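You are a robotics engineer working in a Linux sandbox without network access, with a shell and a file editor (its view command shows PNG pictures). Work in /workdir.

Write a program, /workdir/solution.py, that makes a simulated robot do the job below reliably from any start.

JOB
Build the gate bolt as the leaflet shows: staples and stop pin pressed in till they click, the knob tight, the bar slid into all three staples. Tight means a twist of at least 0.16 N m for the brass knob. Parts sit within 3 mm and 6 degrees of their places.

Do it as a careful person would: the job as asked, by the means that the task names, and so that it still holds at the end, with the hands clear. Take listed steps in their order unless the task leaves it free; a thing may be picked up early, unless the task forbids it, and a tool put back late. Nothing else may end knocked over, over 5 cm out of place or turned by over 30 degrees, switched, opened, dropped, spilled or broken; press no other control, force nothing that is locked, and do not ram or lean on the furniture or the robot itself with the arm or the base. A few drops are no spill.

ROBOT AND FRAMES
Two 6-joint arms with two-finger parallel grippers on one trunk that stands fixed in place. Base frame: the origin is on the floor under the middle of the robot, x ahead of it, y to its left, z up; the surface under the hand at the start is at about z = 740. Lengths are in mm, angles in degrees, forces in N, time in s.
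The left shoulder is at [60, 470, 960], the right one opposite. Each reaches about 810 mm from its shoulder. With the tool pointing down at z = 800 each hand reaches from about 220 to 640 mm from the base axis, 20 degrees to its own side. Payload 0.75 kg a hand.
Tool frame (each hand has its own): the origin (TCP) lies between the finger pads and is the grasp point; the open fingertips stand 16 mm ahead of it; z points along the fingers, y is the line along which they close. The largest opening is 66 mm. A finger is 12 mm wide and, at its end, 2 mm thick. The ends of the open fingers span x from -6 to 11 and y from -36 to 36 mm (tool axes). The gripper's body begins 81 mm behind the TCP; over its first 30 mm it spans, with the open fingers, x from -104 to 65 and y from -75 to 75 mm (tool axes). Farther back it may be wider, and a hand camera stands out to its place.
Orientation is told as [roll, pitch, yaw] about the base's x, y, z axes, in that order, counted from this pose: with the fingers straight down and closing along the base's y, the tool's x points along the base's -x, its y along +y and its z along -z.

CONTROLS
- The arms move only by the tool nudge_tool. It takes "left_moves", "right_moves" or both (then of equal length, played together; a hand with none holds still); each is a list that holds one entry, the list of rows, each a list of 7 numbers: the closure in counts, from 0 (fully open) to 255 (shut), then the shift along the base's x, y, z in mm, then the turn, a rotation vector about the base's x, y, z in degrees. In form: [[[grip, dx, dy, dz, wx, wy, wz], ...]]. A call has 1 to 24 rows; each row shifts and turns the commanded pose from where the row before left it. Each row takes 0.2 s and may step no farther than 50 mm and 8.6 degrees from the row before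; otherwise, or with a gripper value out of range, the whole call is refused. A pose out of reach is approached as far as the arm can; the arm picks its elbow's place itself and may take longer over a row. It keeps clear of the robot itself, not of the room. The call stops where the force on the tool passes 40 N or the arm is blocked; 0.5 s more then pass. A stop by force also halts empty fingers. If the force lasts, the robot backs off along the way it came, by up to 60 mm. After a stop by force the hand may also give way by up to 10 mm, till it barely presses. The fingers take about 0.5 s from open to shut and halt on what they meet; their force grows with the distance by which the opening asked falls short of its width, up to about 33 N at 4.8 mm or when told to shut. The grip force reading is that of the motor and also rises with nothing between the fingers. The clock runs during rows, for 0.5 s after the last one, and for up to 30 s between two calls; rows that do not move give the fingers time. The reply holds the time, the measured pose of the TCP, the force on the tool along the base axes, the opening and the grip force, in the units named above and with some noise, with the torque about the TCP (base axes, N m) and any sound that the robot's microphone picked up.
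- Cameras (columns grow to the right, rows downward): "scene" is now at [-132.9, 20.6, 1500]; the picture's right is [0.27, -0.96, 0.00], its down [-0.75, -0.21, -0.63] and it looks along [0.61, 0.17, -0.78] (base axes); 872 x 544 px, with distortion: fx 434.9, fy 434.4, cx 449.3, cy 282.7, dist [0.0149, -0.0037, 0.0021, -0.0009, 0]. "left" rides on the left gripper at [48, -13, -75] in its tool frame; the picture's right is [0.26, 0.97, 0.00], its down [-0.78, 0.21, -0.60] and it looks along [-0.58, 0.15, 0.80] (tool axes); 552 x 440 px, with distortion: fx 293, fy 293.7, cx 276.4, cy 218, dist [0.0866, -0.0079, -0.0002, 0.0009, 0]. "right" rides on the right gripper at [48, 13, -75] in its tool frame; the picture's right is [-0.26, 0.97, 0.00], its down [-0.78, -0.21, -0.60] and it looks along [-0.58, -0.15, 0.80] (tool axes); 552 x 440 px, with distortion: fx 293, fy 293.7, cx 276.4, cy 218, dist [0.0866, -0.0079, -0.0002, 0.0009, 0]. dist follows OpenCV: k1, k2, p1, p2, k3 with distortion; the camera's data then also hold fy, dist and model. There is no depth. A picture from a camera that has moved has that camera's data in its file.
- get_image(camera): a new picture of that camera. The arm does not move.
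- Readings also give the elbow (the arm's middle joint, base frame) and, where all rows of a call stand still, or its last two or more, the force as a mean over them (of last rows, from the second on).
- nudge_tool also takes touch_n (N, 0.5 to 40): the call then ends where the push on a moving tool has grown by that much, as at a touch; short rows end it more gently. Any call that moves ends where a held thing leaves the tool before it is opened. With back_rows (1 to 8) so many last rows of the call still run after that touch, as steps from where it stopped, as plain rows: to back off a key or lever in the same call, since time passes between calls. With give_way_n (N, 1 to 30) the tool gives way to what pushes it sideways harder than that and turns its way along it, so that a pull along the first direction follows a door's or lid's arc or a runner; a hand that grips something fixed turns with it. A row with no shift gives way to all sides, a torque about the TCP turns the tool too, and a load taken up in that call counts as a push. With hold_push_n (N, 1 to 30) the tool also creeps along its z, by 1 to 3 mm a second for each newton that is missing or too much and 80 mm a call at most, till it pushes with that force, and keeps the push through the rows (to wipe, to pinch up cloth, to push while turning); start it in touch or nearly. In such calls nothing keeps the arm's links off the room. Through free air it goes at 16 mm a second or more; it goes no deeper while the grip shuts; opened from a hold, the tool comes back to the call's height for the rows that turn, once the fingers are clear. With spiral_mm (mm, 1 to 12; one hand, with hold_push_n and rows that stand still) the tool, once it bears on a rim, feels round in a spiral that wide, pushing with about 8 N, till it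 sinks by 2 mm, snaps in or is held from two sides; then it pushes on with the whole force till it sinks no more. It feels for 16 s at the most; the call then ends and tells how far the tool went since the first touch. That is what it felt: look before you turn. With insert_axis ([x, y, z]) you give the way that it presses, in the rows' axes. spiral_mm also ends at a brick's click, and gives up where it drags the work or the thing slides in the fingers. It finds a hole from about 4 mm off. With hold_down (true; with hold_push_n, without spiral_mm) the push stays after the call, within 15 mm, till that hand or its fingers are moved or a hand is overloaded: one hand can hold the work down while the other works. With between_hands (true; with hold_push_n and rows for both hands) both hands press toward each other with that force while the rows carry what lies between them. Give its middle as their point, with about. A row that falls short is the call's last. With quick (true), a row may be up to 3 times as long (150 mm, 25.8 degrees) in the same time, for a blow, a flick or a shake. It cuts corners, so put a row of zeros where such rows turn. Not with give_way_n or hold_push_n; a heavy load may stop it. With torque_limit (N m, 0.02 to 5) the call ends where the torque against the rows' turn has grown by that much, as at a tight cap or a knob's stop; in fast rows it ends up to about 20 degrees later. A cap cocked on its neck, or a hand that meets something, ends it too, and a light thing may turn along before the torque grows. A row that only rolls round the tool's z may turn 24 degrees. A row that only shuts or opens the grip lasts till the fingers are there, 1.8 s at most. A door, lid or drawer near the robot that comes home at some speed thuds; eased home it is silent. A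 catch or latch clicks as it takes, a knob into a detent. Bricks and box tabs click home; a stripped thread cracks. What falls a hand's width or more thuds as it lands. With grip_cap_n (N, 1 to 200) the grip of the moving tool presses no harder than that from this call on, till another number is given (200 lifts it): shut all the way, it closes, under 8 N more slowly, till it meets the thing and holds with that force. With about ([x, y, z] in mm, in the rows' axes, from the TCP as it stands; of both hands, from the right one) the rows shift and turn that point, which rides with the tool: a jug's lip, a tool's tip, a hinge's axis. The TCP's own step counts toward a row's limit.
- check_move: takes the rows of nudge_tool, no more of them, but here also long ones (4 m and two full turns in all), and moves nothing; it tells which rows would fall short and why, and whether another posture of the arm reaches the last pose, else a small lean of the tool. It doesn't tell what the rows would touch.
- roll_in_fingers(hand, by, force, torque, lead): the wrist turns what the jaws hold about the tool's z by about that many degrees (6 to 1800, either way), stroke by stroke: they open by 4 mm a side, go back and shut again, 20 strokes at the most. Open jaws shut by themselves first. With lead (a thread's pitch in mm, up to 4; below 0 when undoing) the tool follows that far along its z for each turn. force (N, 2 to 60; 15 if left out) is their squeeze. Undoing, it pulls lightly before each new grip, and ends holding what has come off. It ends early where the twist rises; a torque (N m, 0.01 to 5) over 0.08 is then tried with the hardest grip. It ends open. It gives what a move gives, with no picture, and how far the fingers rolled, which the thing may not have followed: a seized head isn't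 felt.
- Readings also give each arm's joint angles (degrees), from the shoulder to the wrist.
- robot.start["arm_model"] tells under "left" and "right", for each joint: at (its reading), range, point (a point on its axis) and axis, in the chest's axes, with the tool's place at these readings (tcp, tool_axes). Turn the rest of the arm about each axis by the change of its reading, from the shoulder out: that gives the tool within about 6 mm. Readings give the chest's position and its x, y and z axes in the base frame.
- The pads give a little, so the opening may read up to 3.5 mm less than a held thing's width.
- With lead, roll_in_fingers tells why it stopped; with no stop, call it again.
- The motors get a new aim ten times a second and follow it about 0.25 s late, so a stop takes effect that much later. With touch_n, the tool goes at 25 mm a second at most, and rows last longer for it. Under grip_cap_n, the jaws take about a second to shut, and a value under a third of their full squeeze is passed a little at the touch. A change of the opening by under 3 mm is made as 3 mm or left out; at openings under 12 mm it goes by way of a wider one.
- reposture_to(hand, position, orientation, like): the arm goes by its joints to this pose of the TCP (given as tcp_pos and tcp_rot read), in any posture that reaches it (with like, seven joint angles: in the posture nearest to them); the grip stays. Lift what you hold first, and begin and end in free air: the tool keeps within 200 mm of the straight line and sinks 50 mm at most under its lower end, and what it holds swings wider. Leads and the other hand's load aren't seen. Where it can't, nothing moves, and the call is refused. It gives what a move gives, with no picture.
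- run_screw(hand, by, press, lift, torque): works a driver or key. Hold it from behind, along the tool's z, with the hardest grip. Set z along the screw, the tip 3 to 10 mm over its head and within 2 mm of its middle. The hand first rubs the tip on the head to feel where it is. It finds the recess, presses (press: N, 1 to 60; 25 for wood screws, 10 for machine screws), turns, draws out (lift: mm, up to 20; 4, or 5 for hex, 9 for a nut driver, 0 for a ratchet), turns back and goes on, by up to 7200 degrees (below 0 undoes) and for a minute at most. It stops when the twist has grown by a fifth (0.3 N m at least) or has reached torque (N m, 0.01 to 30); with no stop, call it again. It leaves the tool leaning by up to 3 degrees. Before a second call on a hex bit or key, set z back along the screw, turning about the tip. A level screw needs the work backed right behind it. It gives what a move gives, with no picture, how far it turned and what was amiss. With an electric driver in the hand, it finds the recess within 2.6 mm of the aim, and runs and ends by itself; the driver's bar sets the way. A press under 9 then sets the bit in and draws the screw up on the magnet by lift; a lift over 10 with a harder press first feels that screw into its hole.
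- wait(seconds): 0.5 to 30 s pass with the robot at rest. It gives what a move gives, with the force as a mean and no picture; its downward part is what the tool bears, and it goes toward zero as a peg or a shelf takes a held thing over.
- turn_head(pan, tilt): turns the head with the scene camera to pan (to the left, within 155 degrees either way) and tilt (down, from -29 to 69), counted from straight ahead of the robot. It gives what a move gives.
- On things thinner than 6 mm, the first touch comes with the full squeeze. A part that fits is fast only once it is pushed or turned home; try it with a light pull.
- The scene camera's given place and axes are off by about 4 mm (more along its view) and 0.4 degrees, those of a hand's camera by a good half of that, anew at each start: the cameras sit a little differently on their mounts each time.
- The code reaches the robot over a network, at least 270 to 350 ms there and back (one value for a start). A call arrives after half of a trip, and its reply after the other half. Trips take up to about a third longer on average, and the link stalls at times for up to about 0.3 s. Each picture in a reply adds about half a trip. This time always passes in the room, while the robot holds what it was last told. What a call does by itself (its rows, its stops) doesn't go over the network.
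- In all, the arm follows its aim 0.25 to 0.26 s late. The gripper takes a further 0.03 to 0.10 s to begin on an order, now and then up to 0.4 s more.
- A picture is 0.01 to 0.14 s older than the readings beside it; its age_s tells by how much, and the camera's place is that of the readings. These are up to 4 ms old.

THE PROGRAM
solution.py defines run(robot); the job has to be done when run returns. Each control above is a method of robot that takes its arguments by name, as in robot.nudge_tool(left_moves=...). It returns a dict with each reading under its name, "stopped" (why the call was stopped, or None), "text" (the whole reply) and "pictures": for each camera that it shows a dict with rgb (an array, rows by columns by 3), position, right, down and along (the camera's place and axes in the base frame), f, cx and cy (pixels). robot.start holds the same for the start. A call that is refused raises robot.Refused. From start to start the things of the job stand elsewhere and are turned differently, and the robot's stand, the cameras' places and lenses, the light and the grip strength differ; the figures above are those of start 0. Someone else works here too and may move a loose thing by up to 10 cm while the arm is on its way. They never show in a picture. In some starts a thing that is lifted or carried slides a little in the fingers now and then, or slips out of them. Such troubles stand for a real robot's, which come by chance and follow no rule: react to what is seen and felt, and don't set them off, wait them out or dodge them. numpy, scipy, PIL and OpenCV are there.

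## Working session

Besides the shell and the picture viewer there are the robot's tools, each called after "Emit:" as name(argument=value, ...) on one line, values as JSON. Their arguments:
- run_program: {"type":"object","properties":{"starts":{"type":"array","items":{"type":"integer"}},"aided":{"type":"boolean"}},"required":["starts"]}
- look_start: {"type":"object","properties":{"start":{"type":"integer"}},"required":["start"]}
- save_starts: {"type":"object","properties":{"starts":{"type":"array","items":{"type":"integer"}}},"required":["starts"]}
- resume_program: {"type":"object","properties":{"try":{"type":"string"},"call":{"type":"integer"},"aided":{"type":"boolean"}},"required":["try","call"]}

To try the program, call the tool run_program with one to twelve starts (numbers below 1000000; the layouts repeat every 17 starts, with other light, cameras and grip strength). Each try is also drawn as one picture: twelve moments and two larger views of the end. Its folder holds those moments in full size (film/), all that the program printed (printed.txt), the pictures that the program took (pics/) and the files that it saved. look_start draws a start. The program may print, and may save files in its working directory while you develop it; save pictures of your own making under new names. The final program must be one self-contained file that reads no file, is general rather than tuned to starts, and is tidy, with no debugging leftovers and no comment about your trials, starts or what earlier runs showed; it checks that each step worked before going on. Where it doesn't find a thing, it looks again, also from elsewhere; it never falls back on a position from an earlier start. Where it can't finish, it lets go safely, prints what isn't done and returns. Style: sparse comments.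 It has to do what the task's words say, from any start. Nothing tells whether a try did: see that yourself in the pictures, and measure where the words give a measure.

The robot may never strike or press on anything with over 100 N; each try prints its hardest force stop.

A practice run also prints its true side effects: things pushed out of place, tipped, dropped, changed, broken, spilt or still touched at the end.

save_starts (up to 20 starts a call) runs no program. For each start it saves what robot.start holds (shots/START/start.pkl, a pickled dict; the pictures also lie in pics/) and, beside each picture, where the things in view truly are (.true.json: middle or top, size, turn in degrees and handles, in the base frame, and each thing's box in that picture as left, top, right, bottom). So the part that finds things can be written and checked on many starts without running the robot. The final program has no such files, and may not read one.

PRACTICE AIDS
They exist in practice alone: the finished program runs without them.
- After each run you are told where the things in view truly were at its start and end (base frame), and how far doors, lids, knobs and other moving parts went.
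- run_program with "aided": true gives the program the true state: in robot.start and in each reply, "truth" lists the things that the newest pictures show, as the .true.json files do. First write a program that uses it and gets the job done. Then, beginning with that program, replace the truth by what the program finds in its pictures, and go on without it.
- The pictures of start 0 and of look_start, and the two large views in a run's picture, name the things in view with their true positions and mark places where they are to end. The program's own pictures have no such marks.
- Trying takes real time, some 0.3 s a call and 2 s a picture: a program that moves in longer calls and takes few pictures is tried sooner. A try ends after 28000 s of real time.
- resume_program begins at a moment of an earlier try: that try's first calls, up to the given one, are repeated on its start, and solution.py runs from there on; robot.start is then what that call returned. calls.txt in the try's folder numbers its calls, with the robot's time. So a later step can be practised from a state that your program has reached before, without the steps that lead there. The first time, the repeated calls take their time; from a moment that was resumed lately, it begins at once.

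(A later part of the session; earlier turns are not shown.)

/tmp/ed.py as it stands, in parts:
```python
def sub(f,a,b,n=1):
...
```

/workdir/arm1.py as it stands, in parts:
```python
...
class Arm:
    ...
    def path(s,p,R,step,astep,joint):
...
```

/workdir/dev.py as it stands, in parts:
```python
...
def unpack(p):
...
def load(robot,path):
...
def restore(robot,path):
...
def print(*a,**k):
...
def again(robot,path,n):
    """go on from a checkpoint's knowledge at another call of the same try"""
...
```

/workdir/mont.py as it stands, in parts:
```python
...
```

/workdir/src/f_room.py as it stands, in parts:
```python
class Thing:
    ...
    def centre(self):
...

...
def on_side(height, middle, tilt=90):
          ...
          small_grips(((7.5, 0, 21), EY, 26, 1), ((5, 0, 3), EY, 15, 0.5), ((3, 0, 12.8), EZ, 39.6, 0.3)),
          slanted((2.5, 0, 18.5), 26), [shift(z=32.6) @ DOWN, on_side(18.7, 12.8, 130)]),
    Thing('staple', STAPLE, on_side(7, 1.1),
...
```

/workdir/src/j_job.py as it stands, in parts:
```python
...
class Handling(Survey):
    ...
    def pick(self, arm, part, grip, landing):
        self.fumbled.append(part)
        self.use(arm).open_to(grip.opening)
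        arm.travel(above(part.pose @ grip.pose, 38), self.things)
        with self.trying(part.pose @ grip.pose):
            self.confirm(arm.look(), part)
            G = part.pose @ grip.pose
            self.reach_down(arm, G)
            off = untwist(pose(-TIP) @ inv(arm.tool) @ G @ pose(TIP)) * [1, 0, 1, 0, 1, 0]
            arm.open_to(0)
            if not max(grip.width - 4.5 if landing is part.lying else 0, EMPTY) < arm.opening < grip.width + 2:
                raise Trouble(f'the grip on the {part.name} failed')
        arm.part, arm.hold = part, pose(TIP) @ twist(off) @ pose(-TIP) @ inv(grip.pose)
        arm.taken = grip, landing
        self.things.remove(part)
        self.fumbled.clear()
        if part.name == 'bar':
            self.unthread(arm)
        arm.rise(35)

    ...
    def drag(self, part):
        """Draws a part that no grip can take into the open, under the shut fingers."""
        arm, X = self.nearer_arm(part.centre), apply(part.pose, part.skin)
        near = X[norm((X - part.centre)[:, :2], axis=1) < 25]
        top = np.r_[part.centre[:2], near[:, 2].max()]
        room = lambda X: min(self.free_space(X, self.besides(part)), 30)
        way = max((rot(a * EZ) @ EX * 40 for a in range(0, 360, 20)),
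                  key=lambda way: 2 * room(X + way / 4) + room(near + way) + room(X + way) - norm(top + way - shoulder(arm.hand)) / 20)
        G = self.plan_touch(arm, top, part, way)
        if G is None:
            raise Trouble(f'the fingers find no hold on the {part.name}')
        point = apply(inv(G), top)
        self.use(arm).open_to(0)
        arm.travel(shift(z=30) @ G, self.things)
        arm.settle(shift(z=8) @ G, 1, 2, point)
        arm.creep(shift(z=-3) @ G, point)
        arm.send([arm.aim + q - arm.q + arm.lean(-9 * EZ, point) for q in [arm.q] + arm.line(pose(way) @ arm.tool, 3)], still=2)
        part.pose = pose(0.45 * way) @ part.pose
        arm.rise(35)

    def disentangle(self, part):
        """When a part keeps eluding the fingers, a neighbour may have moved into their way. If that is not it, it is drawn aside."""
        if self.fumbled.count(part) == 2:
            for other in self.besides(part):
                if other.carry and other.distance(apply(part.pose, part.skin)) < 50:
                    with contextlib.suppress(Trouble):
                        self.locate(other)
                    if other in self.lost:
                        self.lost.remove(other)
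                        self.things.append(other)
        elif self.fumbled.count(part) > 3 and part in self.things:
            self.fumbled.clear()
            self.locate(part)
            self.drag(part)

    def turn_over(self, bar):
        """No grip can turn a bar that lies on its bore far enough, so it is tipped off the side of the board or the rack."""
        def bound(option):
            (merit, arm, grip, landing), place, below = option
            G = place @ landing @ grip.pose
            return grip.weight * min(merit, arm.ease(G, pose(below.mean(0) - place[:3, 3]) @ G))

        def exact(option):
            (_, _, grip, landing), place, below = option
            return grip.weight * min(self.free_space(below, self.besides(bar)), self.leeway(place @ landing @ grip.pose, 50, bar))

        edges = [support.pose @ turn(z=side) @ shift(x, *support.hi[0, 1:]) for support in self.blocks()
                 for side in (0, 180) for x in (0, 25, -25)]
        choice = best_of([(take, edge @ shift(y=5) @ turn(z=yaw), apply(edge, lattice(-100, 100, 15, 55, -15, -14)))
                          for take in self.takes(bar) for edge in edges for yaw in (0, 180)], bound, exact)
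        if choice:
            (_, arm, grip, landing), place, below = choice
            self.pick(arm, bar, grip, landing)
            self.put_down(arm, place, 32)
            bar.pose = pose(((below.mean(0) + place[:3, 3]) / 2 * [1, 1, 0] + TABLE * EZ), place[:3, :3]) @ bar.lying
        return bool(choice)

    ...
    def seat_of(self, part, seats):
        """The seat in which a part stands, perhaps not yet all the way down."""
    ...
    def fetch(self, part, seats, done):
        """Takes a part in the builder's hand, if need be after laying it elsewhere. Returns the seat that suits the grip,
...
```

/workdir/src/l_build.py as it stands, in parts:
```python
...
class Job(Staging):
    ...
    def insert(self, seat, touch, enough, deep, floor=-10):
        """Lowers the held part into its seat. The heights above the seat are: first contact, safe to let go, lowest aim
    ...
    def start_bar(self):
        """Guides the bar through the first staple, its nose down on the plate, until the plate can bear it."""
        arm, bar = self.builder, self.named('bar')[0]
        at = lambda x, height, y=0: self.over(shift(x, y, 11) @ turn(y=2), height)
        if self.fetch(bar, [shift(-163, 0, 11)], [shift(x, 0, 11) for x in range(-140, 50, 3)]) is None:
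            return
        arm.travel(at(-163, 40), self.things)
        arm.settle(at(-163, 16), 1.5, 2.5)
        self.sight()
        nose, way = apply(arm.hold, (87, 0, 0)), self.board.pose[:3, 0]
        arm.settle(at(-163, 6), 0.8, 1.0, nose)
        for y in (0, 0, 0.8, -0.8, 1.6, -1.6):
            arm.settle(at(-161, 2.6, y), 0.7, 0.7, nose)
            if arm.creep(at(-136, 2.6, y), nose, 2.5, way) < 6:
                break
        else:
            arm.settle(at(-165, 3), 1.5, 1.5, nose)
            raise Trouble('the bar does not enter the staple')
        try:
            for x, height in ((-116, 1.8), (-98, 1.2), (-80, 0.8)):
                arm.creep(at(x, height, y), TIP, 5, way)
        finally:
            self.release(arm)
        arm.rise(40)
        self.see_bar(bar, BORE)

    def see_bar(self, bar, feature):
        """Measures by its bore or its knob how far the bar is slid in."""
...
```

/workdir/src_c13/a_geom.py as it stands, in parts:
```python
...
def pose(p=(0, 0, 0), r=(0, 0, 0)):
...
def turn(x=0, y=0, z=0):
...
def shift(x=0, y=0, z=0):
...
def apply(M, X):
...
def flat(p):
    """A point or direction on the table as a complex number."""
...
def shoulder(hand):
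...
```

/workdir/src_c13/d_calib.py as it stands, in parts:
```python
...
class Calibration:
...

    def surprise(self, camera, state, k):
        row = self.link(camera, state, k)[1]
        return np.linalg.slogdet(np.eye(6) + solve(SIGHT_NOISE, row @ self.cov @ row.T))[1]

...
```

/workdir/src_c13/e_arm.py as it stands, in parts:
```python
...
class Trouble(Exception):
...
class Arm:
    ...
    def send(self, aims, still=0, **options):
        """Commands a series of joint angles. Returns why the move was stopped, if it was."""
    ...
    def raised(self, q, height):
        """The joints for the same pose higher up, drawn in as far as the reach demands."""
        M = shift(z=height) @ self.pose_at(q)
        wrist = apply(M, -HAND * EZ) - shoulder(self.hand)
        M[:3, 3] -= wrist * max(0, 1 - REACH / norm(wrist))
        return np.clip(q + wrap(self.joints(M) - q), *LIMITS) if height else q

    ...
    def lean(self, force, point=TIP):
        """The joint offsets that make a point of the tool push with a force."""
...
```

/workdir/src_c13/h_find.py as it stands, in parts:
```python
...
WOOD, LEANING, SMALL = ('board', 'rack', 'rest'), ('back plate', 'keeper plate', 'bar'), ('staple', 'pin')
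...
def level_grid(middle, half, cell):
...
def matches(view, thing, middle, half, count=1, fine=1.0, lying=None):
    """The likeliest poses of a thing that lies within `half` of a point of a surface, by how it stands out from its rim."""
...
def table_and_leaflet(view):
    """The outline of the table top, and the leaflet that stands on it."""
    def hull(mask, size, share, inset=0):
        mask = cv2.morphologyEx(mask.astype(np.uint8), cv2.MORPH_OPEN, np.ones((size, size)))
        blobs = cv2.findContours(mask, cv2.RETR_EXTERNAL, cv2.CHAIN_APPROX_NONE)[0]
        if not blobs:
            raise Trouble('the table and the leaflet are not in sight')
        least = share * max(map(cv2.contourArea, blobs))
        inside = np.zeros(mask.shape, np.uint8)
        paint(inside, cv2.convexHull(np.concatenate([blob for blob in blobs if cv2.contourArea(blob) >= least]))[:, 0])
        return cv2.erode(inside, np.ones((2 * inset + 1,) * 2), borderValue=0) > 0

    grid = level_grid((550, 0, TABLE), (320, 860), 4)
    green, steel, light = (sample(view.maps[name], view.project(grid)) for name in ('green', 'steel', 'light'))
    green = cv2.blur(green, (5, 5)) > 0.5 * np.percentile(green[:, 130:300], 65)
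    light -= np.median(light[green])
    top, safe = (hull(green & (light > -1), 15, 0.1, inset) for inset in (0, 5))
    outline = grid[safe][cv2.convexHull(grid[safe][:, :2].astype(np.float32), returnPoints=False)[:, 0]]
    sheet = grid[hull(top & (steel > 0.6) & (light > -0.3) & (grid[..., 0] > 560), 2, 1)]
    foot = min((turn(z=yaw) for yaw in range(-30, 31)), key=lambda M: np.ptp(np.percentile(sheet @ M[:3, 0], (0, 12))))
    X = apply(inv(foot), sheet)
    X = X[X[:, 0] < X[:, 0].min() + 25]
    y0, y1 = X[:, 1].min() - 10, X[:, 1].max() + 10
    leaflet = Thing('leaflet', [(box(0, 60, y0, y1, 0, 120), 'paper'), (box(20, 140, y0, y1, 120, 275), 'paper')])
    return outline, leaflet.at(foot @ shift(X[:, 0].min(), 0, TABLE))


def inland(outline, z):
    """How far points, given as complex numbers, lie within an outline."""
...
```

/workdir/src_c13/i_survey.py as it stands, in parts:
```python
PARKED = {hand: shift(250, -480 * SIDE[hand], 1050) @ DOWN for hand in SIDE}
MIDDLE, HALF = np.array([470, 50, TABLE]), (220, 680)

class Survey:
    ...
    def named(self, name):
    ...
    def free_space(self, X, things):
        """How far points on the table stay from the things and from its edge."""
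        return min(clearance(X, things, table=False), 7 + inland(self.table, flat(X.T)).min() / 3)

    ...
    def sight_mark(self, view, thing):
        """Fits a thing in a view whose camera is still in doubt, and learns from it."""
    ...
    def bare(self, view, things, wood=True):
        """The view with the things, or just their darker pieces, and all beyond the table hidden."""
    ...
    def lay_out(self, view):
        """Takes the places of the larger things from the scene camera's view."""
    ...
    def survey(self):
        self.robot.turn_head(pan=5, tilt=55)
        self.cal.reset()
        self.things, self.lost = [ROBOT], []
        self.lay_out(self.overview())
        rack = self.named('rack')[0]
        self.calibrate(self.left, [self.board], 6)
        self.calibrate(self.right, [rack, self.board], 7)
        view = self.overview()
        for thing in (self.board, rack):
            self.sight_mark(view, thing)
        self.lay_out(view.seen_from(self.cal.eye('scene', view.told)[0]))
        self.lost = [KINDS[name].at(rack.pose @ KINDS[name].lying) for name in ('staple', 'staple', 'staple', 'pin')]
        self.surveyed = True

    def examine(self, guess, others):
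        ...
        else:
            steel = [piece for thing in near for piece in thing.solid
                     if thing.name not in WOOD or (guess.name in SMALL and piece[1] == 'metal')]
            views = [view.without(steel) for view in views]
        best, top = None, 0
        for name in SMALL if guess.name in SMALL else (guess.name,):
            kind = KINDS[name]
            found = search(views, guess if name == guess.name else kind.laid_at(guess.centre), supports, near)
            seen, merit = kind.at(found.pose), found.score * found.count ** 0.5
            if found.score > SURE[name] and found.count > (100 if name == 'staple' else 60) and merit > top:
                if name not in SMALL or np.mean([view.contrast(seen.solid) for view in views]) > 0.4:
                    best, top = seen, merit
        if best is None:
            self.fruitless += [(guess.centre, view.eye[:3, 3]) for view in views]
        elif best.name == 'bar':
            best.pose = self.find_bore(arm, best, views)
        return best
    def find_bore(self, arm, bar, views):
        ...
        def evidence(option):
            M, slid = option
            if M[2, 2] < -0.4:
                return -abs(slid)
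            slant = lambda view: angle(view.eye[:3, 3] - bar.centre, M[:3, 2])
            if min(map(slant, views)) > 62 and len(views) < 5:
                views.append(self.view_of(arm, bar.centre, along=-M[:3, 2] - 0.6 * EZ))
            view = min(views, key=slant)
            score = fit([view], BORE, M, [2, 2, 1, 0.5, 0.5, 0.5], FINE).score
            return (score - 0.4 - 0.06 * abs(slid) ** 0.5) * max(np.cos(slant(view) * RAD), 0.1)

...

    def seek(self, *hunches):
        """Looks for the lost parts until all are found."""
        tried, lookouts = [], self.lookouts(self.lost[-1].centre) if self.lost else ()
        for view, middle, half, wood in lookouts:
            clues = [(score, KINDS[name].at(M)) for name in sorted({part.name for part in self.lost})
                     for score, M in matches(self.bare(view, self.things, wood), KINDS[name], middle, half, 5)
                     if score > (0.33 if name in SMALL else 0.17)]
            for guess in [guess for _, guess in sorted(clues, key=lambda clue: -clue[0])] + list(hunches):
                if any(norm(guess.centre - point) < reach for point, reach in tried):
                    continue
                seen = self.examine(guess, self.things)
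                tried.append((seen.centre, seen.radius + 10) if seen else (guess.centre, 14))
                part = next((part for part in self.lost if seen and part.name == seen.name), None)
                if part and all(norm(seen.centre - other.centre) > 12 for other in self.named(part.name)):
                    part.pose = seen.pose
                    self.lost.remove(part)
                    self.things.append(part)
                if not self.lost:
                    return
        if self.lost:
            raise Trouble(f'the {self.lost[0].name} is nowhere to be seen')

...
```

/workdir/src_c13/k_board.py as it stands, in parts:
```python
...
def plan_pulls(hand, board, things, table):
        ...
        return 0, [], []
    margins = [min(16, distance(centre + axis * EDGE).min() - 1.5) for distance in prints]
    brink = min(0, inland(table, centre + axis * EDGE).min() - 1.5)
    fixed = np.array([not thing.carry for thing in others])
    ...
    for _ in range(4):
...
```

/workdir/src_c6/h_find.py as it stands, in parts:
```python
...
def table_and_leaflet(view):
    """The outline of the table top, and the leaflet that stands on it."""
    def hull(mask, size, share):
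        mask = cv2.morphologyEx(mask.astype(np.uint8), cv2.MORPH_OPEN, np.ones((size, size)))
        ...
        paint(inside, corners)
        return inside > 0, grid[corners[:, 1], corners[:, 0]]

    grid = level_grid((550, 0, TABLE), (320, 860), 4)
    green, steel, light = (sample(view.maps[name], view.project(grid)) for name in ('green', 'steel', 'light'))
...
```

```bash
cd /workdir && W=190 ./L 064_start177 'open_to|send|travel|settle|creep' | awk '/931 > pick/{f=1} f' | grep -v 'plan_move\|let_go\|unthread' | sed -n 1,48p; echo ...; W=190 ./L 064_start177 'open_to|send|travel|settle|creep' | awk '/heard: pop/{f=1} f' | grep -v 'plan_move\|let_go\|unthread' | sed -n 1,50p; ls runs/064_start177/f1[0-3]*examine* | head -40 | xargs -n1 basename | tr '\n' ' '
```

```text
  931 > pick left bar[342 132 746] grip(z[ 0. 0. -1.],o32,w1.00) @[0. 0. 6.]
    935-935 confirm View bar[342 132 746] 
        fit[4]x1 s=0.82 n=210 d= [-0.3 0.1 -0.2 0. -0. 0.1]
  931-946 pick 
877-946 fetch => @[-163. 0. 11.] cpu30.0
   see_board s=0.96 [ 0.4 0.1 0.4 -0. 0. 0. ]
951-952 sight 
    fit[4]x2 s=0.60 n=204 d= [ 0.2 -0.1 -0.4 1.4 -0.3 -0.2]
    fit[47]x2 s=0.96 n=128 d= [-0.1 -0.4 0.4 0. 0. 0. ]
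   see_board s=0.95 [ 0.1 0.1 -0.2 -0.1 0. -0.1]
1009-1014 see_bar bar[533 242 780] (([..],hole)) => !! the bar is not where it was put 
    fit[47]x6 s=0.95 n=652 d= [ 0.1 -0.1 -0.2 0.1 0.1 -0.1]
    fit[1]x6 s=0.12 n=24 d= [ 1.1 2.6 0. -0. 0. 0. ]
TROUBLE 1014 start_the_bar the bar is not where it was put
1014 > recover
  1016-1019 review 
      fit[47]x13 s=0.89 n=150 d= [-0.2 -0.5 -0.1 0. -0. 0. ]
      fit[9]x13 s=1.00 n=126 d= [ 0.4 -0.7 -0.1 0. -0. -0.2]
      fit[6]x13 s=0.99 n=128 d= [ 0. -0.8 -0.2 -0. -0. 2.5]
  1019 > seek
  1019-1019 seek 
1014-1019 recover 
1019 > fetch bar[533 242 780] (@[-163. 0. 11.]) 
  1019-1024 examine bar[533 242 780] cpu2.9
      fit[47]x40 s=0.89 n=649 d= [ 0.1 0.3 -0.1 -0.2 0. -0. ]
      fit[4]x40 s=0.45 n=444 d= [-0. -0.8 -2.1 0.3 3.2 -0. ]
      fit[3]x40 s=0.13 n=392 d= [-2. -2. -2.6 0.4 -0.9 1.8]
      fit[5]x40 s=0.46 n=631 d= [-0.2 -0.8 -1.1 9.7 25.8 0.2]
  1024 > seek
    1028-1032 examine bar[536 263 746] cpu2.8
        fit[47]x40 s=0.79 n=689 d= [-0.1 -0.2 0. 0.1 -0.1 0.2]
        fit[4]x40 s=0.19 n=439 d= [ -7.5 5. 3.1 -14. 6.7 -3.9]
        fit[3]x40 s=0.13 n=310 d= [-2.9 -9.6 1.3 9.9 -7.1 3.7]
        fit[5]x40 s=0.22 n=497 d= [-1.9 -5.5 0.7 3.1 -1. 1.5]
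    1032-1037 examine bar[545 284 746] cpu3.2
        fit[47]x40 s=0.90 n=466 d= [ 0.2 -0.1 -0.1 0. 0. -0.1]
        fit[4]x40 s=0.24 n=328 d= [ -8.3 -4.5 8.1 16.5 -10.6 -2.8]
        fit[3]x40 s=0.08 n=378 d= [-1.8 9.9 3. -5.9 -0.7 -0.3]
        fit[5]x40 s=0.34 n=369 d= [-1.5 -4.7 -1.7 -3.8 -8.8 -0.6]
    1037-1042 examine bar[554 308 746] cpu2.5
        fit[47]x40 s=0.82 n=348 d= [-0.1 0.2 0.1 0. 0.1 0. ]
        fit[4]x40 s=0.51 n=371 d= [ 0. -0.1 -0.1 0. 0. -0. ]
        fit[3]x40 s=0.45 n=273 d= [ -9.6 19.4 22.3 6.4 13.6 -12.9]
        fit[5]x40 s=0.56 n=502 d= [-1.9 2. 5.2 18.8 40.3 1.9]
    1042-1047 examine bar[563 329 746] cpu3.1
        fit[47]x40 s=0.83 n=347 d= [ 0.1 -0.5 -0. -0. 0. -0. ]
        fit[4]x40 s=0.32 n=433 d= [3.7 9.5 1.2 1.6 2.9 0.2]
        fit[3]x40 s=0.19 n=350 d= [ 4.3 -0.7 6.7 1.6 4. 2. ]
...
      *** 1311 ['heard: pop'] None
    1298-1332 pick 
    1332 > put_down left @[581. 396. 740.]
    1332-1341 put_down 
  1298-1341 move => True cpu9.4
    1346-1346 find_bore left bar[581 397 745] (View,View) => @[580.6 396.6 745.5] 
        fit[1]x14 s=0.08 n=13 d= [-0.3 0.3 -0. -0. -0. -0. ]
  1341-1346 examine bar[581 396 746] => bar[581 397 745] cpu1.9
      fit[1]x14 s=0.08 n=13 d= [-0.3 0.3 -0. -0. -0. -0. ]
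  1346 > turn_over bar[581 397 745]
  1346-1346 turn_over => False 
  1346 > move bar[581 397 745] (grip(z[ 0. 0. -1.],o32,w1.00),grip(z[ 0. 0. -1.],o32,w1.00),grip(z[-0.17 0. -0.98],o32,w0.86))
    1346 > pick left bar[581 397 745] grip(z[ 0. -0. 1.],o30,w0.33) @[0. 0. 7.]
      1350-1350 confirm View bar[580 397 745] 
          fit[3]x1 s=0.89 n=197 d= [-0.4 0.2 0. -0. -0. 0. ]
    1346-1359 pick 
    1359 > put_down left @[581. 418. 740.]
    1359-1372 put_down 
  1346-1372 move => True cpu10.8
    1377-1377 find_bore left bar[581 417 746] (View,View) => @[580.9 416.8 745.9] 
        fit[1]x14 s=0.23 n=13 d= [-0.2 0.4 -0. -0. -0. 0. ]
  1372-1377 examine bar[581 418 746] => bar[581 417 746] cpu1.6
      fit[1]x14 s=0.23 n=13 d= [-0.2 0.4 -0. -0. -0. 0. ]
  1377 > turn_over bar[581 417 746]
  1377-1377 turn_over => False 
  1377 > move bar[581 417 746] (grip(z[ 0. 0. -1.],o32,w1.00),grip(z[ 0. 0. -1.],o32,w1.00),grip(z[-0.17 0. -0.98],o32,w0.86))
    1377 > pick left bar[581 417 746] grip(z[-0. 0. 1.],o30,w0.33) @[0. 0. 7.]
      1380-1380 confirm View bar[581 417 746] 
          fit[3]x1 s=1.00 n=190 d= [ 0.1 0.2 -0.3 -0. -0. 0. ]
    1377-1389 pick 
    1389 > put_down left @[581. 418. 740.]
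    1389-1399 put_down 
  1377-1399 move => True cpu9.8
    1404-1404 find_bore left bar[580 417 746] (View,View) => @[579.9 417.4 746.2] 
        fit[1]x14 s=0.26 n=13 d= [ 0.6 -0.7 0. 0. 0. 0. ]
  1399-1404 examine bar[581 418 746] => bar[580 417 746] cpu1.6
      fit[1]x14 s=0.26 n=13 d= [ 0.6 -0.7 0. 0. 0. 0. ]
  1404 > turn_over bar[580 417 746]
  1404-1404 turn_over => False 
  1404 > move bar[580 417 746] (grip(z[ 0. 0. -1.],o32,w1.00),grip(z[ 0. 0. -1.],o32,w1.00),grip(z[-0.17 0. -0.98],o32,w0.86))
    1404 > pick left bar[580 417 746] grip(z[-0. 0. 1.],o30,w0.33) @[0. 0. 7.]
      1407-1407 confirm View bar[580 418 746] 
          fit[3]x1 s=0.99 n=196 d= [-0.1 0.6 -0.3 -0. -0. 0. ]
    1404-1415 pick 
    1415 > put_down left @[581. 418. 740.]
    1415-1423 put_down 
  1404-1423 move => True cpu9.5
    1428-1428 find_bore left bar[582 417 745] (View,View) => @[582.2 416.9 745.2] 
        fit[1]x14 s=0.19 n=13 d= [ 0.8 0.5 -0. -0. 0. 0. ]
  1423-1428 examine bar[581 418 746] => bar[582 417 745] cpu1.6
f1024_examine0.jpg f1024_examine1.jpg f1032_examine0.jpg f1032_examine1.jpg f1037_examine0.jpg f1037_examine1.jpg f1042_examine0.jpg f1042_examine1.jpg f1047_examine0.jpg f1047_examine1.jpg f1052_examine0.jpg f1052_examine1.jpg f1057_examine0.jpg f1057_examine1.jpg f1061_examine0.jpg f1061_examine1.jpg f1066_examine0.jpg f1066_examine1.jpg f1070_examine0.jpg f1070_examine1.jpg f1141_examine0.jpg f1141_examine1.jpg f1147_examine0.jpg f1147_examine1.jpg f1151_examine0.jpg f1151_examine1.jpg f1157_examine0.jpg f1157_examine1.jpg f1163_examine0.jpg f1163_examine1.jpg f1168_examine0.jpg f1168_examine1.jpg f1172_examine0.jpg f1172_examine1.jpg f1176_examine0.jpg f1176_examine1.jpg f1181_examine0.jpg f1181_examine1.jpg f1186_examine0.jpg f1186_examine1.jpg 
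```

```bash
cd /workdir && grep -A2 -E '^ +(931-931|908-908) find_bore' runs/064_start177/log.txt | cut -c1-150; python3 mont.py v/a.png 2 0.75 runs/064_start177/f0931_*.jpg runs/064_start177/f0935_*.jpg runs/064_start177/f1024_examine0.jpg; ls runs/064_start177/f0931_*
```

```text
    908-908 find_bore left bar[341 130 746] (View,View) => @[341.5 130.3 746.2]  
        fit[1]x14 s=0.45 n=13 d= [-2.  -1.3  0.1 -0.  -0.  -0. ]
  903-908 examine bar[339 132 746]  => bar[341 130 746]  cpu1.5
--
    931-931 find_bore left bar[342 132 746] (View,View) => @[341.8 131.9 745.9]  
        fit[1]x14 s=0.46 n=13 d= [-0.8  2.  -0.1 -0.  -0.  -0. ]
  926-931 examine bar[339 132 746]  => bar[342 132 746]  cpu1.9
runs/064_start177/f0931_examine0.jpg
runs/064_start177/f0931_find_bore0.jpg
```

View /workdir/v/a.png

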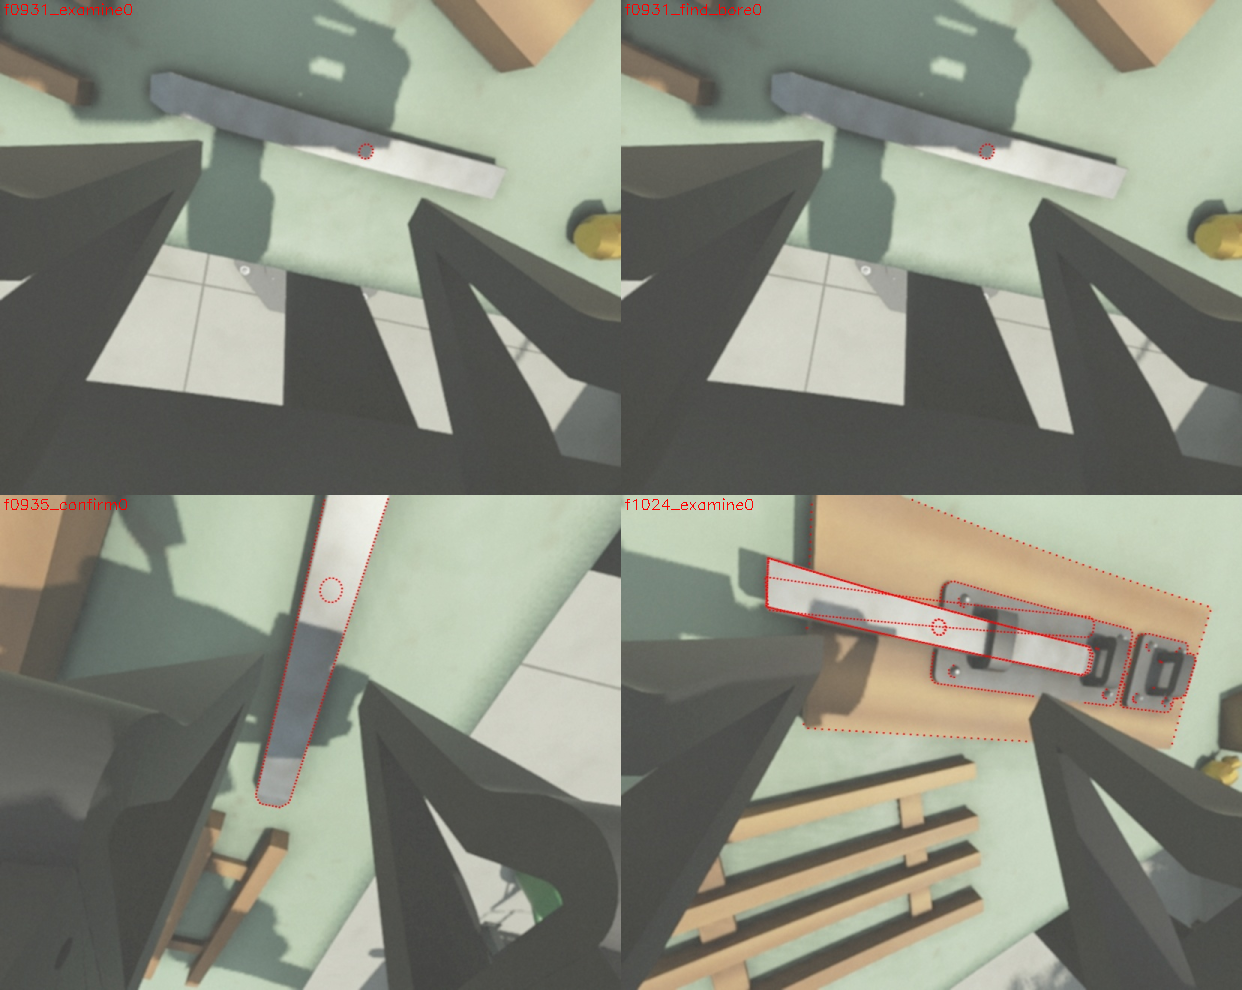

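```bash
cd /workdir && for d in runs/05[5-9]_* runs/06[0-4]_*; do grep -A3 'find_bore' $d/log.txt 2>/dev/null | grep -o 'fit\[1\]x[0-9]* s=[0-9.]*' | uniq | sed "s|.*s=|$(basename $d) |"; done | awk '{print $2,$1}' | sort -n | uniq | awk '{a[$2]=a[$2]" "$1} END{for(k in a)print k,a[k]}' | sort | awk '{m=1;for(i=2;i<=NF;i++)if($i<m)m=$i; if(m<0.75)print}' | cut -c1-200; cat src/c_vision.py | sed -n 95,211p
```

```text
055_start111  0.40 0.91
057_start124  0.01 0.77 0.92 0.99
057_start128  0.00 0.02 0.04 0.22 0.25 0.34 0.42 0.47 0.48 0.61 0.65 0.97 1.00
058_start128  0.03 0.91
059_start140  0.69
059_start141  0.00 0.97 1.00
059_start145  0.10 1.00
059_start147  0.60
060_start154  0.73
061_start156  0.64 1.00
061_start157  0.69 0.95
061_start158  0.17 0.92 1.00
061_start162  0.65 0.92 1.00
061_start164  0.64
061_start165  0.00 0.09 0.12 0.13 0.60 0.69 0.99 1.00
063_start168  0.64 0.71 0.77 0.92
063_start175  0.07 0.08 0.70 0.84 1.00
064_start177  0.00 0.06 0.08 0.10 0.13 0.14 0.15 0.16 0.17 0.19 0.21 0.22 0.23 0.24 0.25 0.26 0.27 0.28 0.29 0.30 0.31 0.33 0.45 0.46 0.77
064_start179  0.02 0.80 1.00
064_start182  0.71 0.73 0.82

    def without(self, shape, grow=2):
        view = copy.copy(self)
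        view.hidden = self.hidden | self.mask(shape, grow)
        return view

    def outline(self, shape, M):
        """The points of a shape's outline that can show as edges, as `rim` gives them and with their materials."""
        rims = collections.defaultdict(list)
        for X, material in shape:
            rim = material != 'unseen' and self.rim(apply(M, X), 6.0 if material == 'wood' else 3.0)
            if rim:
                rims[material].append(rim)
        found = [(np.zeros((0, 3)), np.zeros((0, 2)), np.zeros((0, 2)), np.zeros(0, str))]
        for material, pieces in rims.items():
            mask = np.zeros(self.size, np.uint8)
            for rim in pieces:
                paint(mask, rim[1])
            points, uv, normal = map(np.concatenate, zip(*pieces))
            outside = uv + 2 * normal
            bad = covered(mask, outside) | covered(self.hidden, uv) | covered(self.hidden, outside)
            bad |= norm(points[:, :2], axis=1) > 1.25 * points[:, 2]
            solids = [X for X, m in shape if m not in (material, 'hole')]
            if solids:
                camera = inv(M) @ self.eye
                bad[~bad] = shaded(camera[:3, 3], apply(camera, points[~bad]), solids)
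            found.append((points[~bad], uv[~bad], normal[~bad], np.full(len(uv), material)[~bad]))
        return [np.concatenate(column) for column in zip(*found)]

    def drops(self, materials, uv, across):
        """How much each row's material falls off across its pixels. Deep shade has no hue, but it is darker than metal."""
        inner, outer, drop = uv - across[:, None], uv + across[:, None], np.zeros(uv.shape[:2], np.float32)
        fall = lambda name, rows: sample(self.maps[name], inner[rows]) - sample(self.maps[name], outer[rows])
        for material in set(materials):
            rows = materials == material
            drop[rows] = np.maximum(fall(material, rows), np.minimum(fall('gleam', rows), 0.35) if material == 'metal' else -1)
        return drop

    def edges(self, materials, uv, normal, reach):
        """How far along its normal each outline point finds its edge, and how strong that is."""
        step, span = (0.5, 1.5) if reach < 8 else (1, 2)
        along = np.arange(-reach, reach + step, step)
        grid = uv[:, None] + normal[:, None] * along[:, None]
        drop = self.drops(materials, grid, span * normal)
        best = np.argmax(np.minimum(drop, 0.5 + 0.2 * drop) * np.exp(-0.5 * (along / reach) ** 2), 1)
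        rows = np.arange(len(best))
        strength = drop[rows, best]
        if step == 1:
            return along[best], strength
        colour = sample(self.image, grid[rows, best, None] + normal[:, None] * step * np.arange(-6, 7)[:, None])
        change = colour[:, 9:12].mean(1) - colour[:, 1:4].mean(1)
        slope = np.einsum('nkc,nc->nk', colour[:, 2:] - colour[:, :-2], change)
        k = np.argmax(slope[:, 1:-1] * np.exp(-0.5 * (np.arange(-4, 5) / 5) ** 2), 1) + 1
        a, b, c = slope[rows, k - 1], slope[rows, k], slope[rows, k + 1]
        return along[best] + step * (k - 5 + np.clip(0.5 * (a - c) / np.minimum(a - 2 * b + c, -1e-6), -1, 1)), strength


def sample(image, uv):
    uv = uv.astype(np.float32)
    return cv2.remap(image, uv[..., 0], uv[..., 1], cv2.INTER_LINEAR, borderMode=cv2.BORDER_REPLICATE)


def paint(mask, uv, value=1):
    cv2.fillPoly(mask, [np.round(np.clip(uv, -3000, 3000) * 8).astype(np.int32)], value, shift=3)


def covered(mask, uv):
    height, width = mask.shape
    u, v = np.round(uv).astype(int).T
    return (u < 2) | (u > width - 3) | (v < 2) | (v > height - 3) | (mask[v.clip(0, height - 1), u.clip(0, width - 1)] > 0)


def shaded(eye, X, solids):
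    """Which points lie behind or within one of the solids, each taken as a box."""
    lo, hi = np.array([S.min(0) for S in solids]) + 0.2, np.array([S.max(0) for S in solids]) - 0.2
    rate = 1 / (X - eye + 1e-9)[:, None]
    a, b = (lo - eye) * rate, (hi - eye) * rate
    return (np.minimum(a, b).max(2).clip(0) < np.maximum(a, b).min(2).clip(None, 1)).any(1)


def nudged(M, x):
    return pose(M[:3, 3] + x[:3], rot(x[3:]) @ M[:3, :3])


Fit = collections.namedtuple('Fit', 'pose score count weight')
WIDE, NEAR, FINE = (30, 20, 12, 7, 5, 3, 2), (12, 7, 5, 3, 2), (5, 3, 2)


def fit(views, shape, guess, doubt, reaches=NEAR, start=None):
    """Aligns a shape's outline with the edges in the views. The doubt about the guess lists shifts, then turns."""
    M = guess if start is None else start
    prior = np.diag(1 / np.square(doubt)) if np.ndim(doubt) == 1 else inv(doubt)
    for reach in reaches:
        rows = []
        for view in views:
            points, uv, normal, materials = view.outline(shape, M)
            if len(points):
                pull = np.stack([((view.pixels(points + 0.01 * e) - uv) * normal).sum(1) * 100 for e in np.eye(3)], 1)
                pull = pull @ view.eye[:3, :3].T
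                lever = apply(view.eye, points) - M[:3, 3]
                rows.append((np.c_[pull, np.cross(lever, pull) * RAD], *view.edges(materials, uv, normal, reach)))
        if sum(len(row[1]) for row in rows) < 8:
            return Fit(M, 0.0, 0, np.zeros((6, 6)))
        J, offset, strength = [np.concatenate(column) for column in zip(*rows)]
        trust = np.clip((strength - 0.08) / 0.25, 0, 1)
        moved, x = np.r_[M[:3, 3] - guess[:3, 3], rotvec(M[:3, :3] @ guess[:3, :3].T)], np.zeros(6)
        for scale in np.maximum(reach * np.array([1.5, 1, 0.6, 0.4, 0.4]), 0.8):
            w = trust / (1 + ((offset - J @ x) / scale) ** 2) ** 2 / max(scale, 1.5) ** 2
            weight = (J.T * w) @ J
            x = solve(weight + prior, (J.T * w) @ offset - prior @ moved)
        M = nudged(M, x)
    miss = offset - J @ x
    return Fit(M, float(np.mean(trust * (abs(miss) < 1.2))), len(miss), weight)


def best_fit(fits):
    return max(fits, key=lambda found: found.score)
```

```bash
cd /workdir && python3 mont.py v/a.png 2 0.7 runs/064_start177/f0192_examine0.jpg runs/064_start177/f0265_examine0.jpg; grep -h -B0 -A0 '> drag' runs/05[5-9]_*/log.txt runs/06[0-3]_*/log.txt | sed 's/^ *//' | tr '\n' ';' | cut -c1-1500
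```

```text
804 > drag knob[697  72 753];--;814 > drag knob[697  72 753];--;824 > drag knob[697  73 753];--;834 > drag knob[697  73 753];--;844 > drag knob[697  73 753];--;854 > drag knob[697  73 753];--;864 > drag knob[697  73 753];--;874 > drag knob[697  73 753];--;884 > drag knob[697  72 753];--;514 > drag staple[439 346 757];--;536 > drag staple[442 347 757];--;559 > drag staple[441 347 757];--;578 > drag staple[441 347 758];--;630 > drag staple[440 340 756];--;654 > drag staple[442 340 757];--;688 > drag staple[440 341 757];--;705 > drag staple[442 340 757];--;724 > drag staple[440 340 756];--;745 > drag staple[441 340 758];--;761 > drag staple[441 340 758];--;779 > drag staple[440 340 757];--;479 > drag bar[404 390 750];--;503 > drag bar[464 283 749];--;521 > drag bar[456 285 746];--;570 > drag bar[465 290 747];--;588 > drag bar[460 293 746];
```

View /workdir/v/a.png

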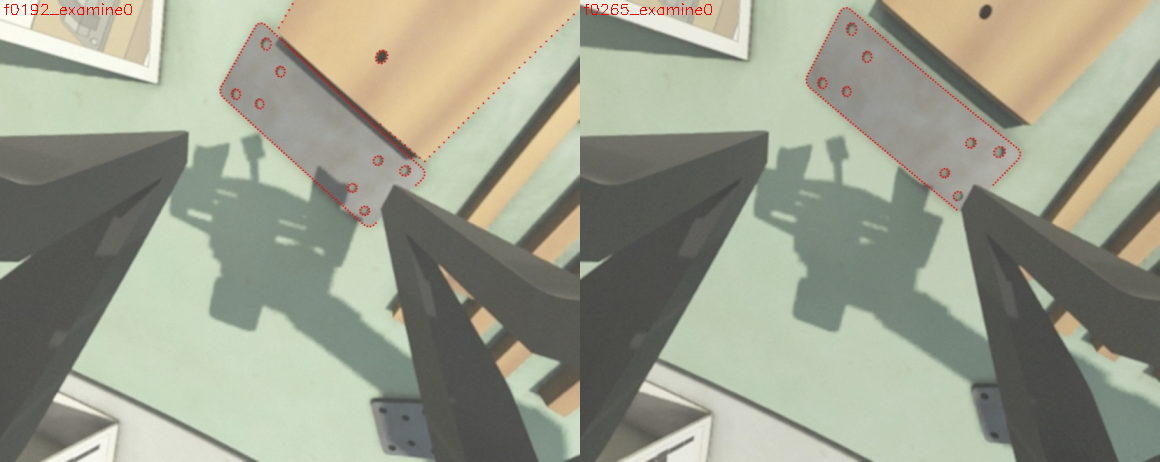

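```bash
cd /tmp && cat > /tmp/e2.py <<'EOF'
from ed import sub
sub('i_survey.py','found.score * found.count ** 0.5','found.score * found.count ** 0.25')
sub('e_arm.py','wrist = apply(M, -HAND * EZ) - shoulder(self.hand)','wrist = apply(M, -HAND * EZ) - apply(self.cal.base[self.hand], shoulder(self.hand))')
sub('d_calib.py','''    def surprise(self''','''    def plausible(self):
        return norm((self.x / self.doubt)[:42]) < 6.5

    def surprise(self''')
sub('i_survey.py','''            self.sight_mark(view, thing)
        self.lay_out(view.seen''','''            self.sight_mark(view, thing)
        if not self.cal.plausible():
            raise Trouble('the cameras disagree, so something must have been moved')
        self.lay_out(view.seen''')
sub('h_find.py','''    def hull(mask, size, share, inset=0):''','''    def hull(mask, size, share):''')
sub('h_find.py','''        return cv2.erode(inside, np.ones((2 * inset + 1,) * 2), borderValue=0) > 0

    grid = level_grid((550, 0, TABLE), (320, 860), 4)''','''        return inside > 0

    grid = level_grid((530, 0, TABLE), (340, 860), 4)''')
sub('h_find.py','''    top, safe = (hull(green & (light > -1), 15, 0.1, inset) for inset in (0, 5))
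    outline = grid[safe][cv2.convexHull(grid[safe][:, :2].astype(np.float32), returnPoints=False)[:, 0]]''',
'''    top = hull(green & (light > -1), 15, 0.1)
    outline = grid[top][cv2.convexHull(grid[top][:, :2].astype(np.float32), returnPoints=False)[:, 0]]''')
sub('i_survey.py','7 + inland(self.table, flat(X.T)).min() / 3)','inland(self.table, flat(X.T)).min() / 3 - 2)')
sub('k_board.py','brink = min(0, inland(','brink = min(26, inland(')
sub('i_survey.py','np.array([470, 50, TABLE]), (220, 680)','np.array([470, 50, TABLE]), (260, 680)')
sub('j_job.py','for side in (0, 180) for x in (0, 25, -25)]','for side in (0, 180) for x in sorted(range(-75, 76, 25), key=abs)]')
sub('i_survey.py','(score - 0.4 - 0.06','(score - 0.52 - 0.06')
sub('f_room.py','on_side(18.7, 12.8, 130)]','on_side(18.7, 12.8, 130), on_side(11.6, 12.8, 71)]')
sub('l_build.py','''        if self.fetch(bar, [shift(-163, 0, 11)], [shift(x, 0, 11) for x in range(-140, 50, 3)]) is None:
            return
''','''        started = [shift(x, 0, 11) for x in range(-140, 50, 3)]
        if self.seat_of(bar, started) is not None:
            with contextlib.suppress(Trouble):
                return self.see_bar(bar, BORE)
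        if self.fetch(bar, [shift(-163, 0, 11)], started) is None:
            return
''')
sub('j_job.py','''        arm.send([arm.aim + q - arm.q + arm.lean(-9 * EZ, point) for q''','''        push = arm.lean(-(18 if part.name in LEANING else 9) * EZ, point)
        arm.send([arm.aim + q - arm.q + push for q''')
sub('i_survey.py','''                part = next((part for part in self.lost if seen and part.name == seen.name), None)
                if part and all(norm(seen.centre - other.centre) > 12 for other in self.named(part.name)):
                    part.pose = seen.pose
                    self.lost.remove(part)
                    self.things.append(part)
''','''                if seen and all(norm(seen.centre - other.centre) > 12 for other in self.named(seen.name)):
                    self.regain(seen)
''')
sub('i_survey.py','''    def seek(self, *hunches):''','''    def lose(self, part):
        self.things.remove(part)
        self.lost.append(part)

    def regain(self, seen):
        """Takes what was seen for one of the lost parts. One too many of a kind puts the others in doubt."""
        if all(part.name != seen.name for part in self.lost):
            for part in self.named(seen.name):
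                self.lose(part)
        for part in [part for part in self.lost if part.name == seen.name][:1]:
            part.pose = seen.pose
            self.lost.remove(part)
            self.things.append(part)

    def seek(self, *hunches):''')
sub('i_survey.py','''            self.things.remove(part)
            self.lost.append(part)
            self.seek()''','''            self.lose(part)
            self.seek()''')
sub('j_job.py','''                    if other in self.lost:
                        self.lost.remove(other)
                        self.things.append(other)
''','''                    self.things, self.lost = self.things + self.lost, []
''')
EOF
python3 /tmp/e2.py && python3 /tmp/lint.py; cd /workdir; ls shots | wc -l; cat > /tmp/r4.py <<'EOF'
import sys;sys.path.insert(0,'/workdir')
from dev import *
from multiprocessing import Pool
def do(f):
    d=pickle.load(open(f,'rb'));v=unpack(d[0][0][0]);v.hidden*=0
    o,l=table_and_leaflet(v);z=o[:,:2]
    near=lambda y:min(x for x in range(180,300) if inland(o,np.array([x+1j*y]))[0]>0)
    return f[14:26],[near(y) for y in(-400,0,500)],z[:,1].min(),z[:,1].max(),l.centre.round()
fs=[]
for d in sorted(glob.glob('/workdir/runs/06[134]_start*')):
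    fs.append([f for f in sorted(glob.glob(d+'/v00*sight_mark.pkl')) if pickle.load(open(f,'rb'))[0][0][0]['extra'].get('camera')=='scene'][0])
for r in Pool(2).map(do,fs):print(*r)
EOF
cd /tmp && python3 r4.py
```

```text
unused globals ['run']
unused methods []
unused attrs set()
2228 lines {120: 52, 130: 2, 140: 0, 150: 0}
17
061_start155 [235, 235, 237] -616.0 592.0 [788.  -2. 878.]
061_start156 [259, 243, 243] -404.0 812.0 [802. 206. 878.]
061_start157 [227, 227, 227] -508.0 700.0 [712.  40. 878.]
061_start158 [231, 231, 233] -520.0 684.0 [775. 160. 878.]
061_start159 [235, 235, 237] -524.0 676.0 [749. 103. 878.]
061_start160 [236, 235, 239] -520.0 688.0 [788. 140. 878.]
061_start161 [236, 235, 243] -536.0 676.0 [806.  85. 878.]
061_start162 [235, 235, 238] -420.0 784.0 [808. 207. 878.]
061_start163 [245, 239, 239] -416.0 796.0 [803. 307. 878.]
061_start164 [227, 229, 236] -516.0 684.0 [766. 160. 878.]
061_start165 [259, 243, 243] -408.0 788.0 [776. 208. 878.]
061_start166 [246, 241, 239] -424.0 788.0 [799. 193. 878.]
063_start167 [239, 239, 242] -628.0 588.0 [772.  70. 878.]
063_start168 [239, 240, 246] -616.0 592.0 [796.  46. 878.]
063_start169 [239, 239, 241] -620.0 592.0 [807. -74. 878.]
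063_start170 [236, 235, 235] -532.0 684.0 [755. 132. 878.]
063_start171 [232, 231, 231] -560.0 640.0 [808.  90. 878.]
063_start172 [245, 243, 243] -620.0 580.0 [794.  -7. 878.]
063_start173 [255, 246, 239] -420.0 780.0 [793. 184. 878.]
063_start174 [229, 227, 227] -516.0 684.0 [709.  31. 878.]
063_start175 [239, 239, 239] -524.0 676.0 [784. 156. 878.]
063_start176 [231, 231, 233] -524.0 676.0 [744.  99. 878.]
064_start169 [239, 239, 241] -620.0 592.0 [806. -74. 878.]
064_start170 [236, 235, 235] -532.0 684.0 [754. 132. 878.]
064_start174 [229, 227, 227] -516.0 680.0 [709.  31. 878.]
064_start176 [231, 231, 233] -524.0 676.0 [744.  99. 878.]
064_start177 [252, 245, 239] -524.0 676.0 [784. 134. 878.]
064_start178 [225, 219, 223] -528.0 676.0 [784.  93. 878.]
064_start179 [251, 243, 243] -424.0 788.0 [824. 158. 878.]
064_start180 [246, 235, 238] -420.0 780.0 [805. 298. 878.]
064_start181 [246, 243, 243] -516.0 688.0 [780. 164. 878.]
064_start182 [257, 247, 247] -416.0 796.0 [786. 209. 878.]
```

```bash
cd /tmp && cat > /tmp/e3.py <<'EOF'
from ed import sub
sub('i_survey.py','inland(self.table, flat(X.T)).min() / 3 - 2)','inland(self.table, flat(X.T)).min() / 3)')
sub('k_board.py','brink = min(26, inland(','brink = min(20, inland(')
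EOF
python3 e3.py; cat > /tmp/r3.py <<'EOF'
import sys;sys.path.insert(0,'/workdir')
from dev import *
import dev;dev.log=lambda *a:None
job=pickle.load(open('/workdir/runs/064_start174/ck_end.pkl','rb'))
for k in (0,-2):
    d=pickle.load(open(sorted(glob.glob('/workdir/runs/064_start174/v*_review.pkl'))[k],'rb'))
    v=unpack(d[0][0][0]);v.hidden*=0
    job.table=table_and_leaflet(v)[0]
    b=job.bare(v,job.things)
    for n in('knob','pin','staple'):print(n,[(round(s,2),M[:3,3].round().tolist()) for s,M in matches(b,KINDS[n],MIDDLE,HALF,3)])
job=pickle.load(open('/workdir/runs/064_start177/ck_end.pkl','rb'))
d=pickle.load(open(sorted(glob.glob('/workdir/runs/064_start177/v*_review.pkl'))[0],'rb'));v=unpack(d[0][0][0]);v.hidden*=0
job.table=table_and_leaflet(v)[0]
job.pick=lambda *a:print('pick',a[0].hand);job.put_down=lambda a,p,by:print('put',p[:3,3])
bar=job.named('bar')[0];print(bar.pose[2,2],bar.centre);print(job.turn_over(bar))
EOF
python3 r3.py; cat > /workdir/solution.py <<'EOF'
import sys;sys.path.insert(0,'/workdir')
from dev import *
def run(robot):
    job=restore(robot,'064_start177/ck_lay_the_back_plate_on_its_pegs');job.robot.n=188
    job.table=job.table+np.sign(job.table-MIDDLE)*(20,20,0)
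    job.named('back plate')[0].pose=shift(580,337,740)@turn(z=-23)
    job.todo=job.todo[:1];pickle.dump(job,open('ck_x.pkl','wb'))
    again(robot,os.path.basename(os.getcwd())+'/ck_x',188)
EOF
sed -n 186,190p /workdir/runs/064_start177/calls.txt
```

```text
knob [(0.46, [270.0, -263.0, 753.0]), (0.24, [270.0, -215.0, 753.0]), (0.15, [240.0, -236.0, 753.0])]
pin [(0.44, [456.0, -232.0, 748.0]), (0.43, [438.0, -215.0, 748.0]), (0.43, [449.0, 374.0, 748.0])]
staple [(0.51, [451.0, -221.0, 747.0]), (0.46, [505.0, -89.0, 747.0]), (0.4, [466.0, 365.0, 747.0])]
knob [(0.1, [255.0, -280.0, 753.0]), (0.02, [278.0, -272.0, 753.0]), (0.01, [246.0, -245.0, 753.0])]
pin [(0.09, [377.0, 673.0, 748.0]), (0.08, [635.0, 675.0, 748.0]), (0.08, [246.0, -283.0, 748.0])]
staple [(0.09, [630.0, 675.0, 747.0]), (0.09, [572.0, 675.0, 747.0]), (0.09, [397.0, -504.0, 747.0])]
1.0 [581. 418. 746.]
pick left
put [417.18 128.19 768.38]
True
186 490.5 s get_image
187 493.9 s nudge_tool
188 494.3 s get_image
189 498.6 s nudge_tool
190 499.0 s get_image
```

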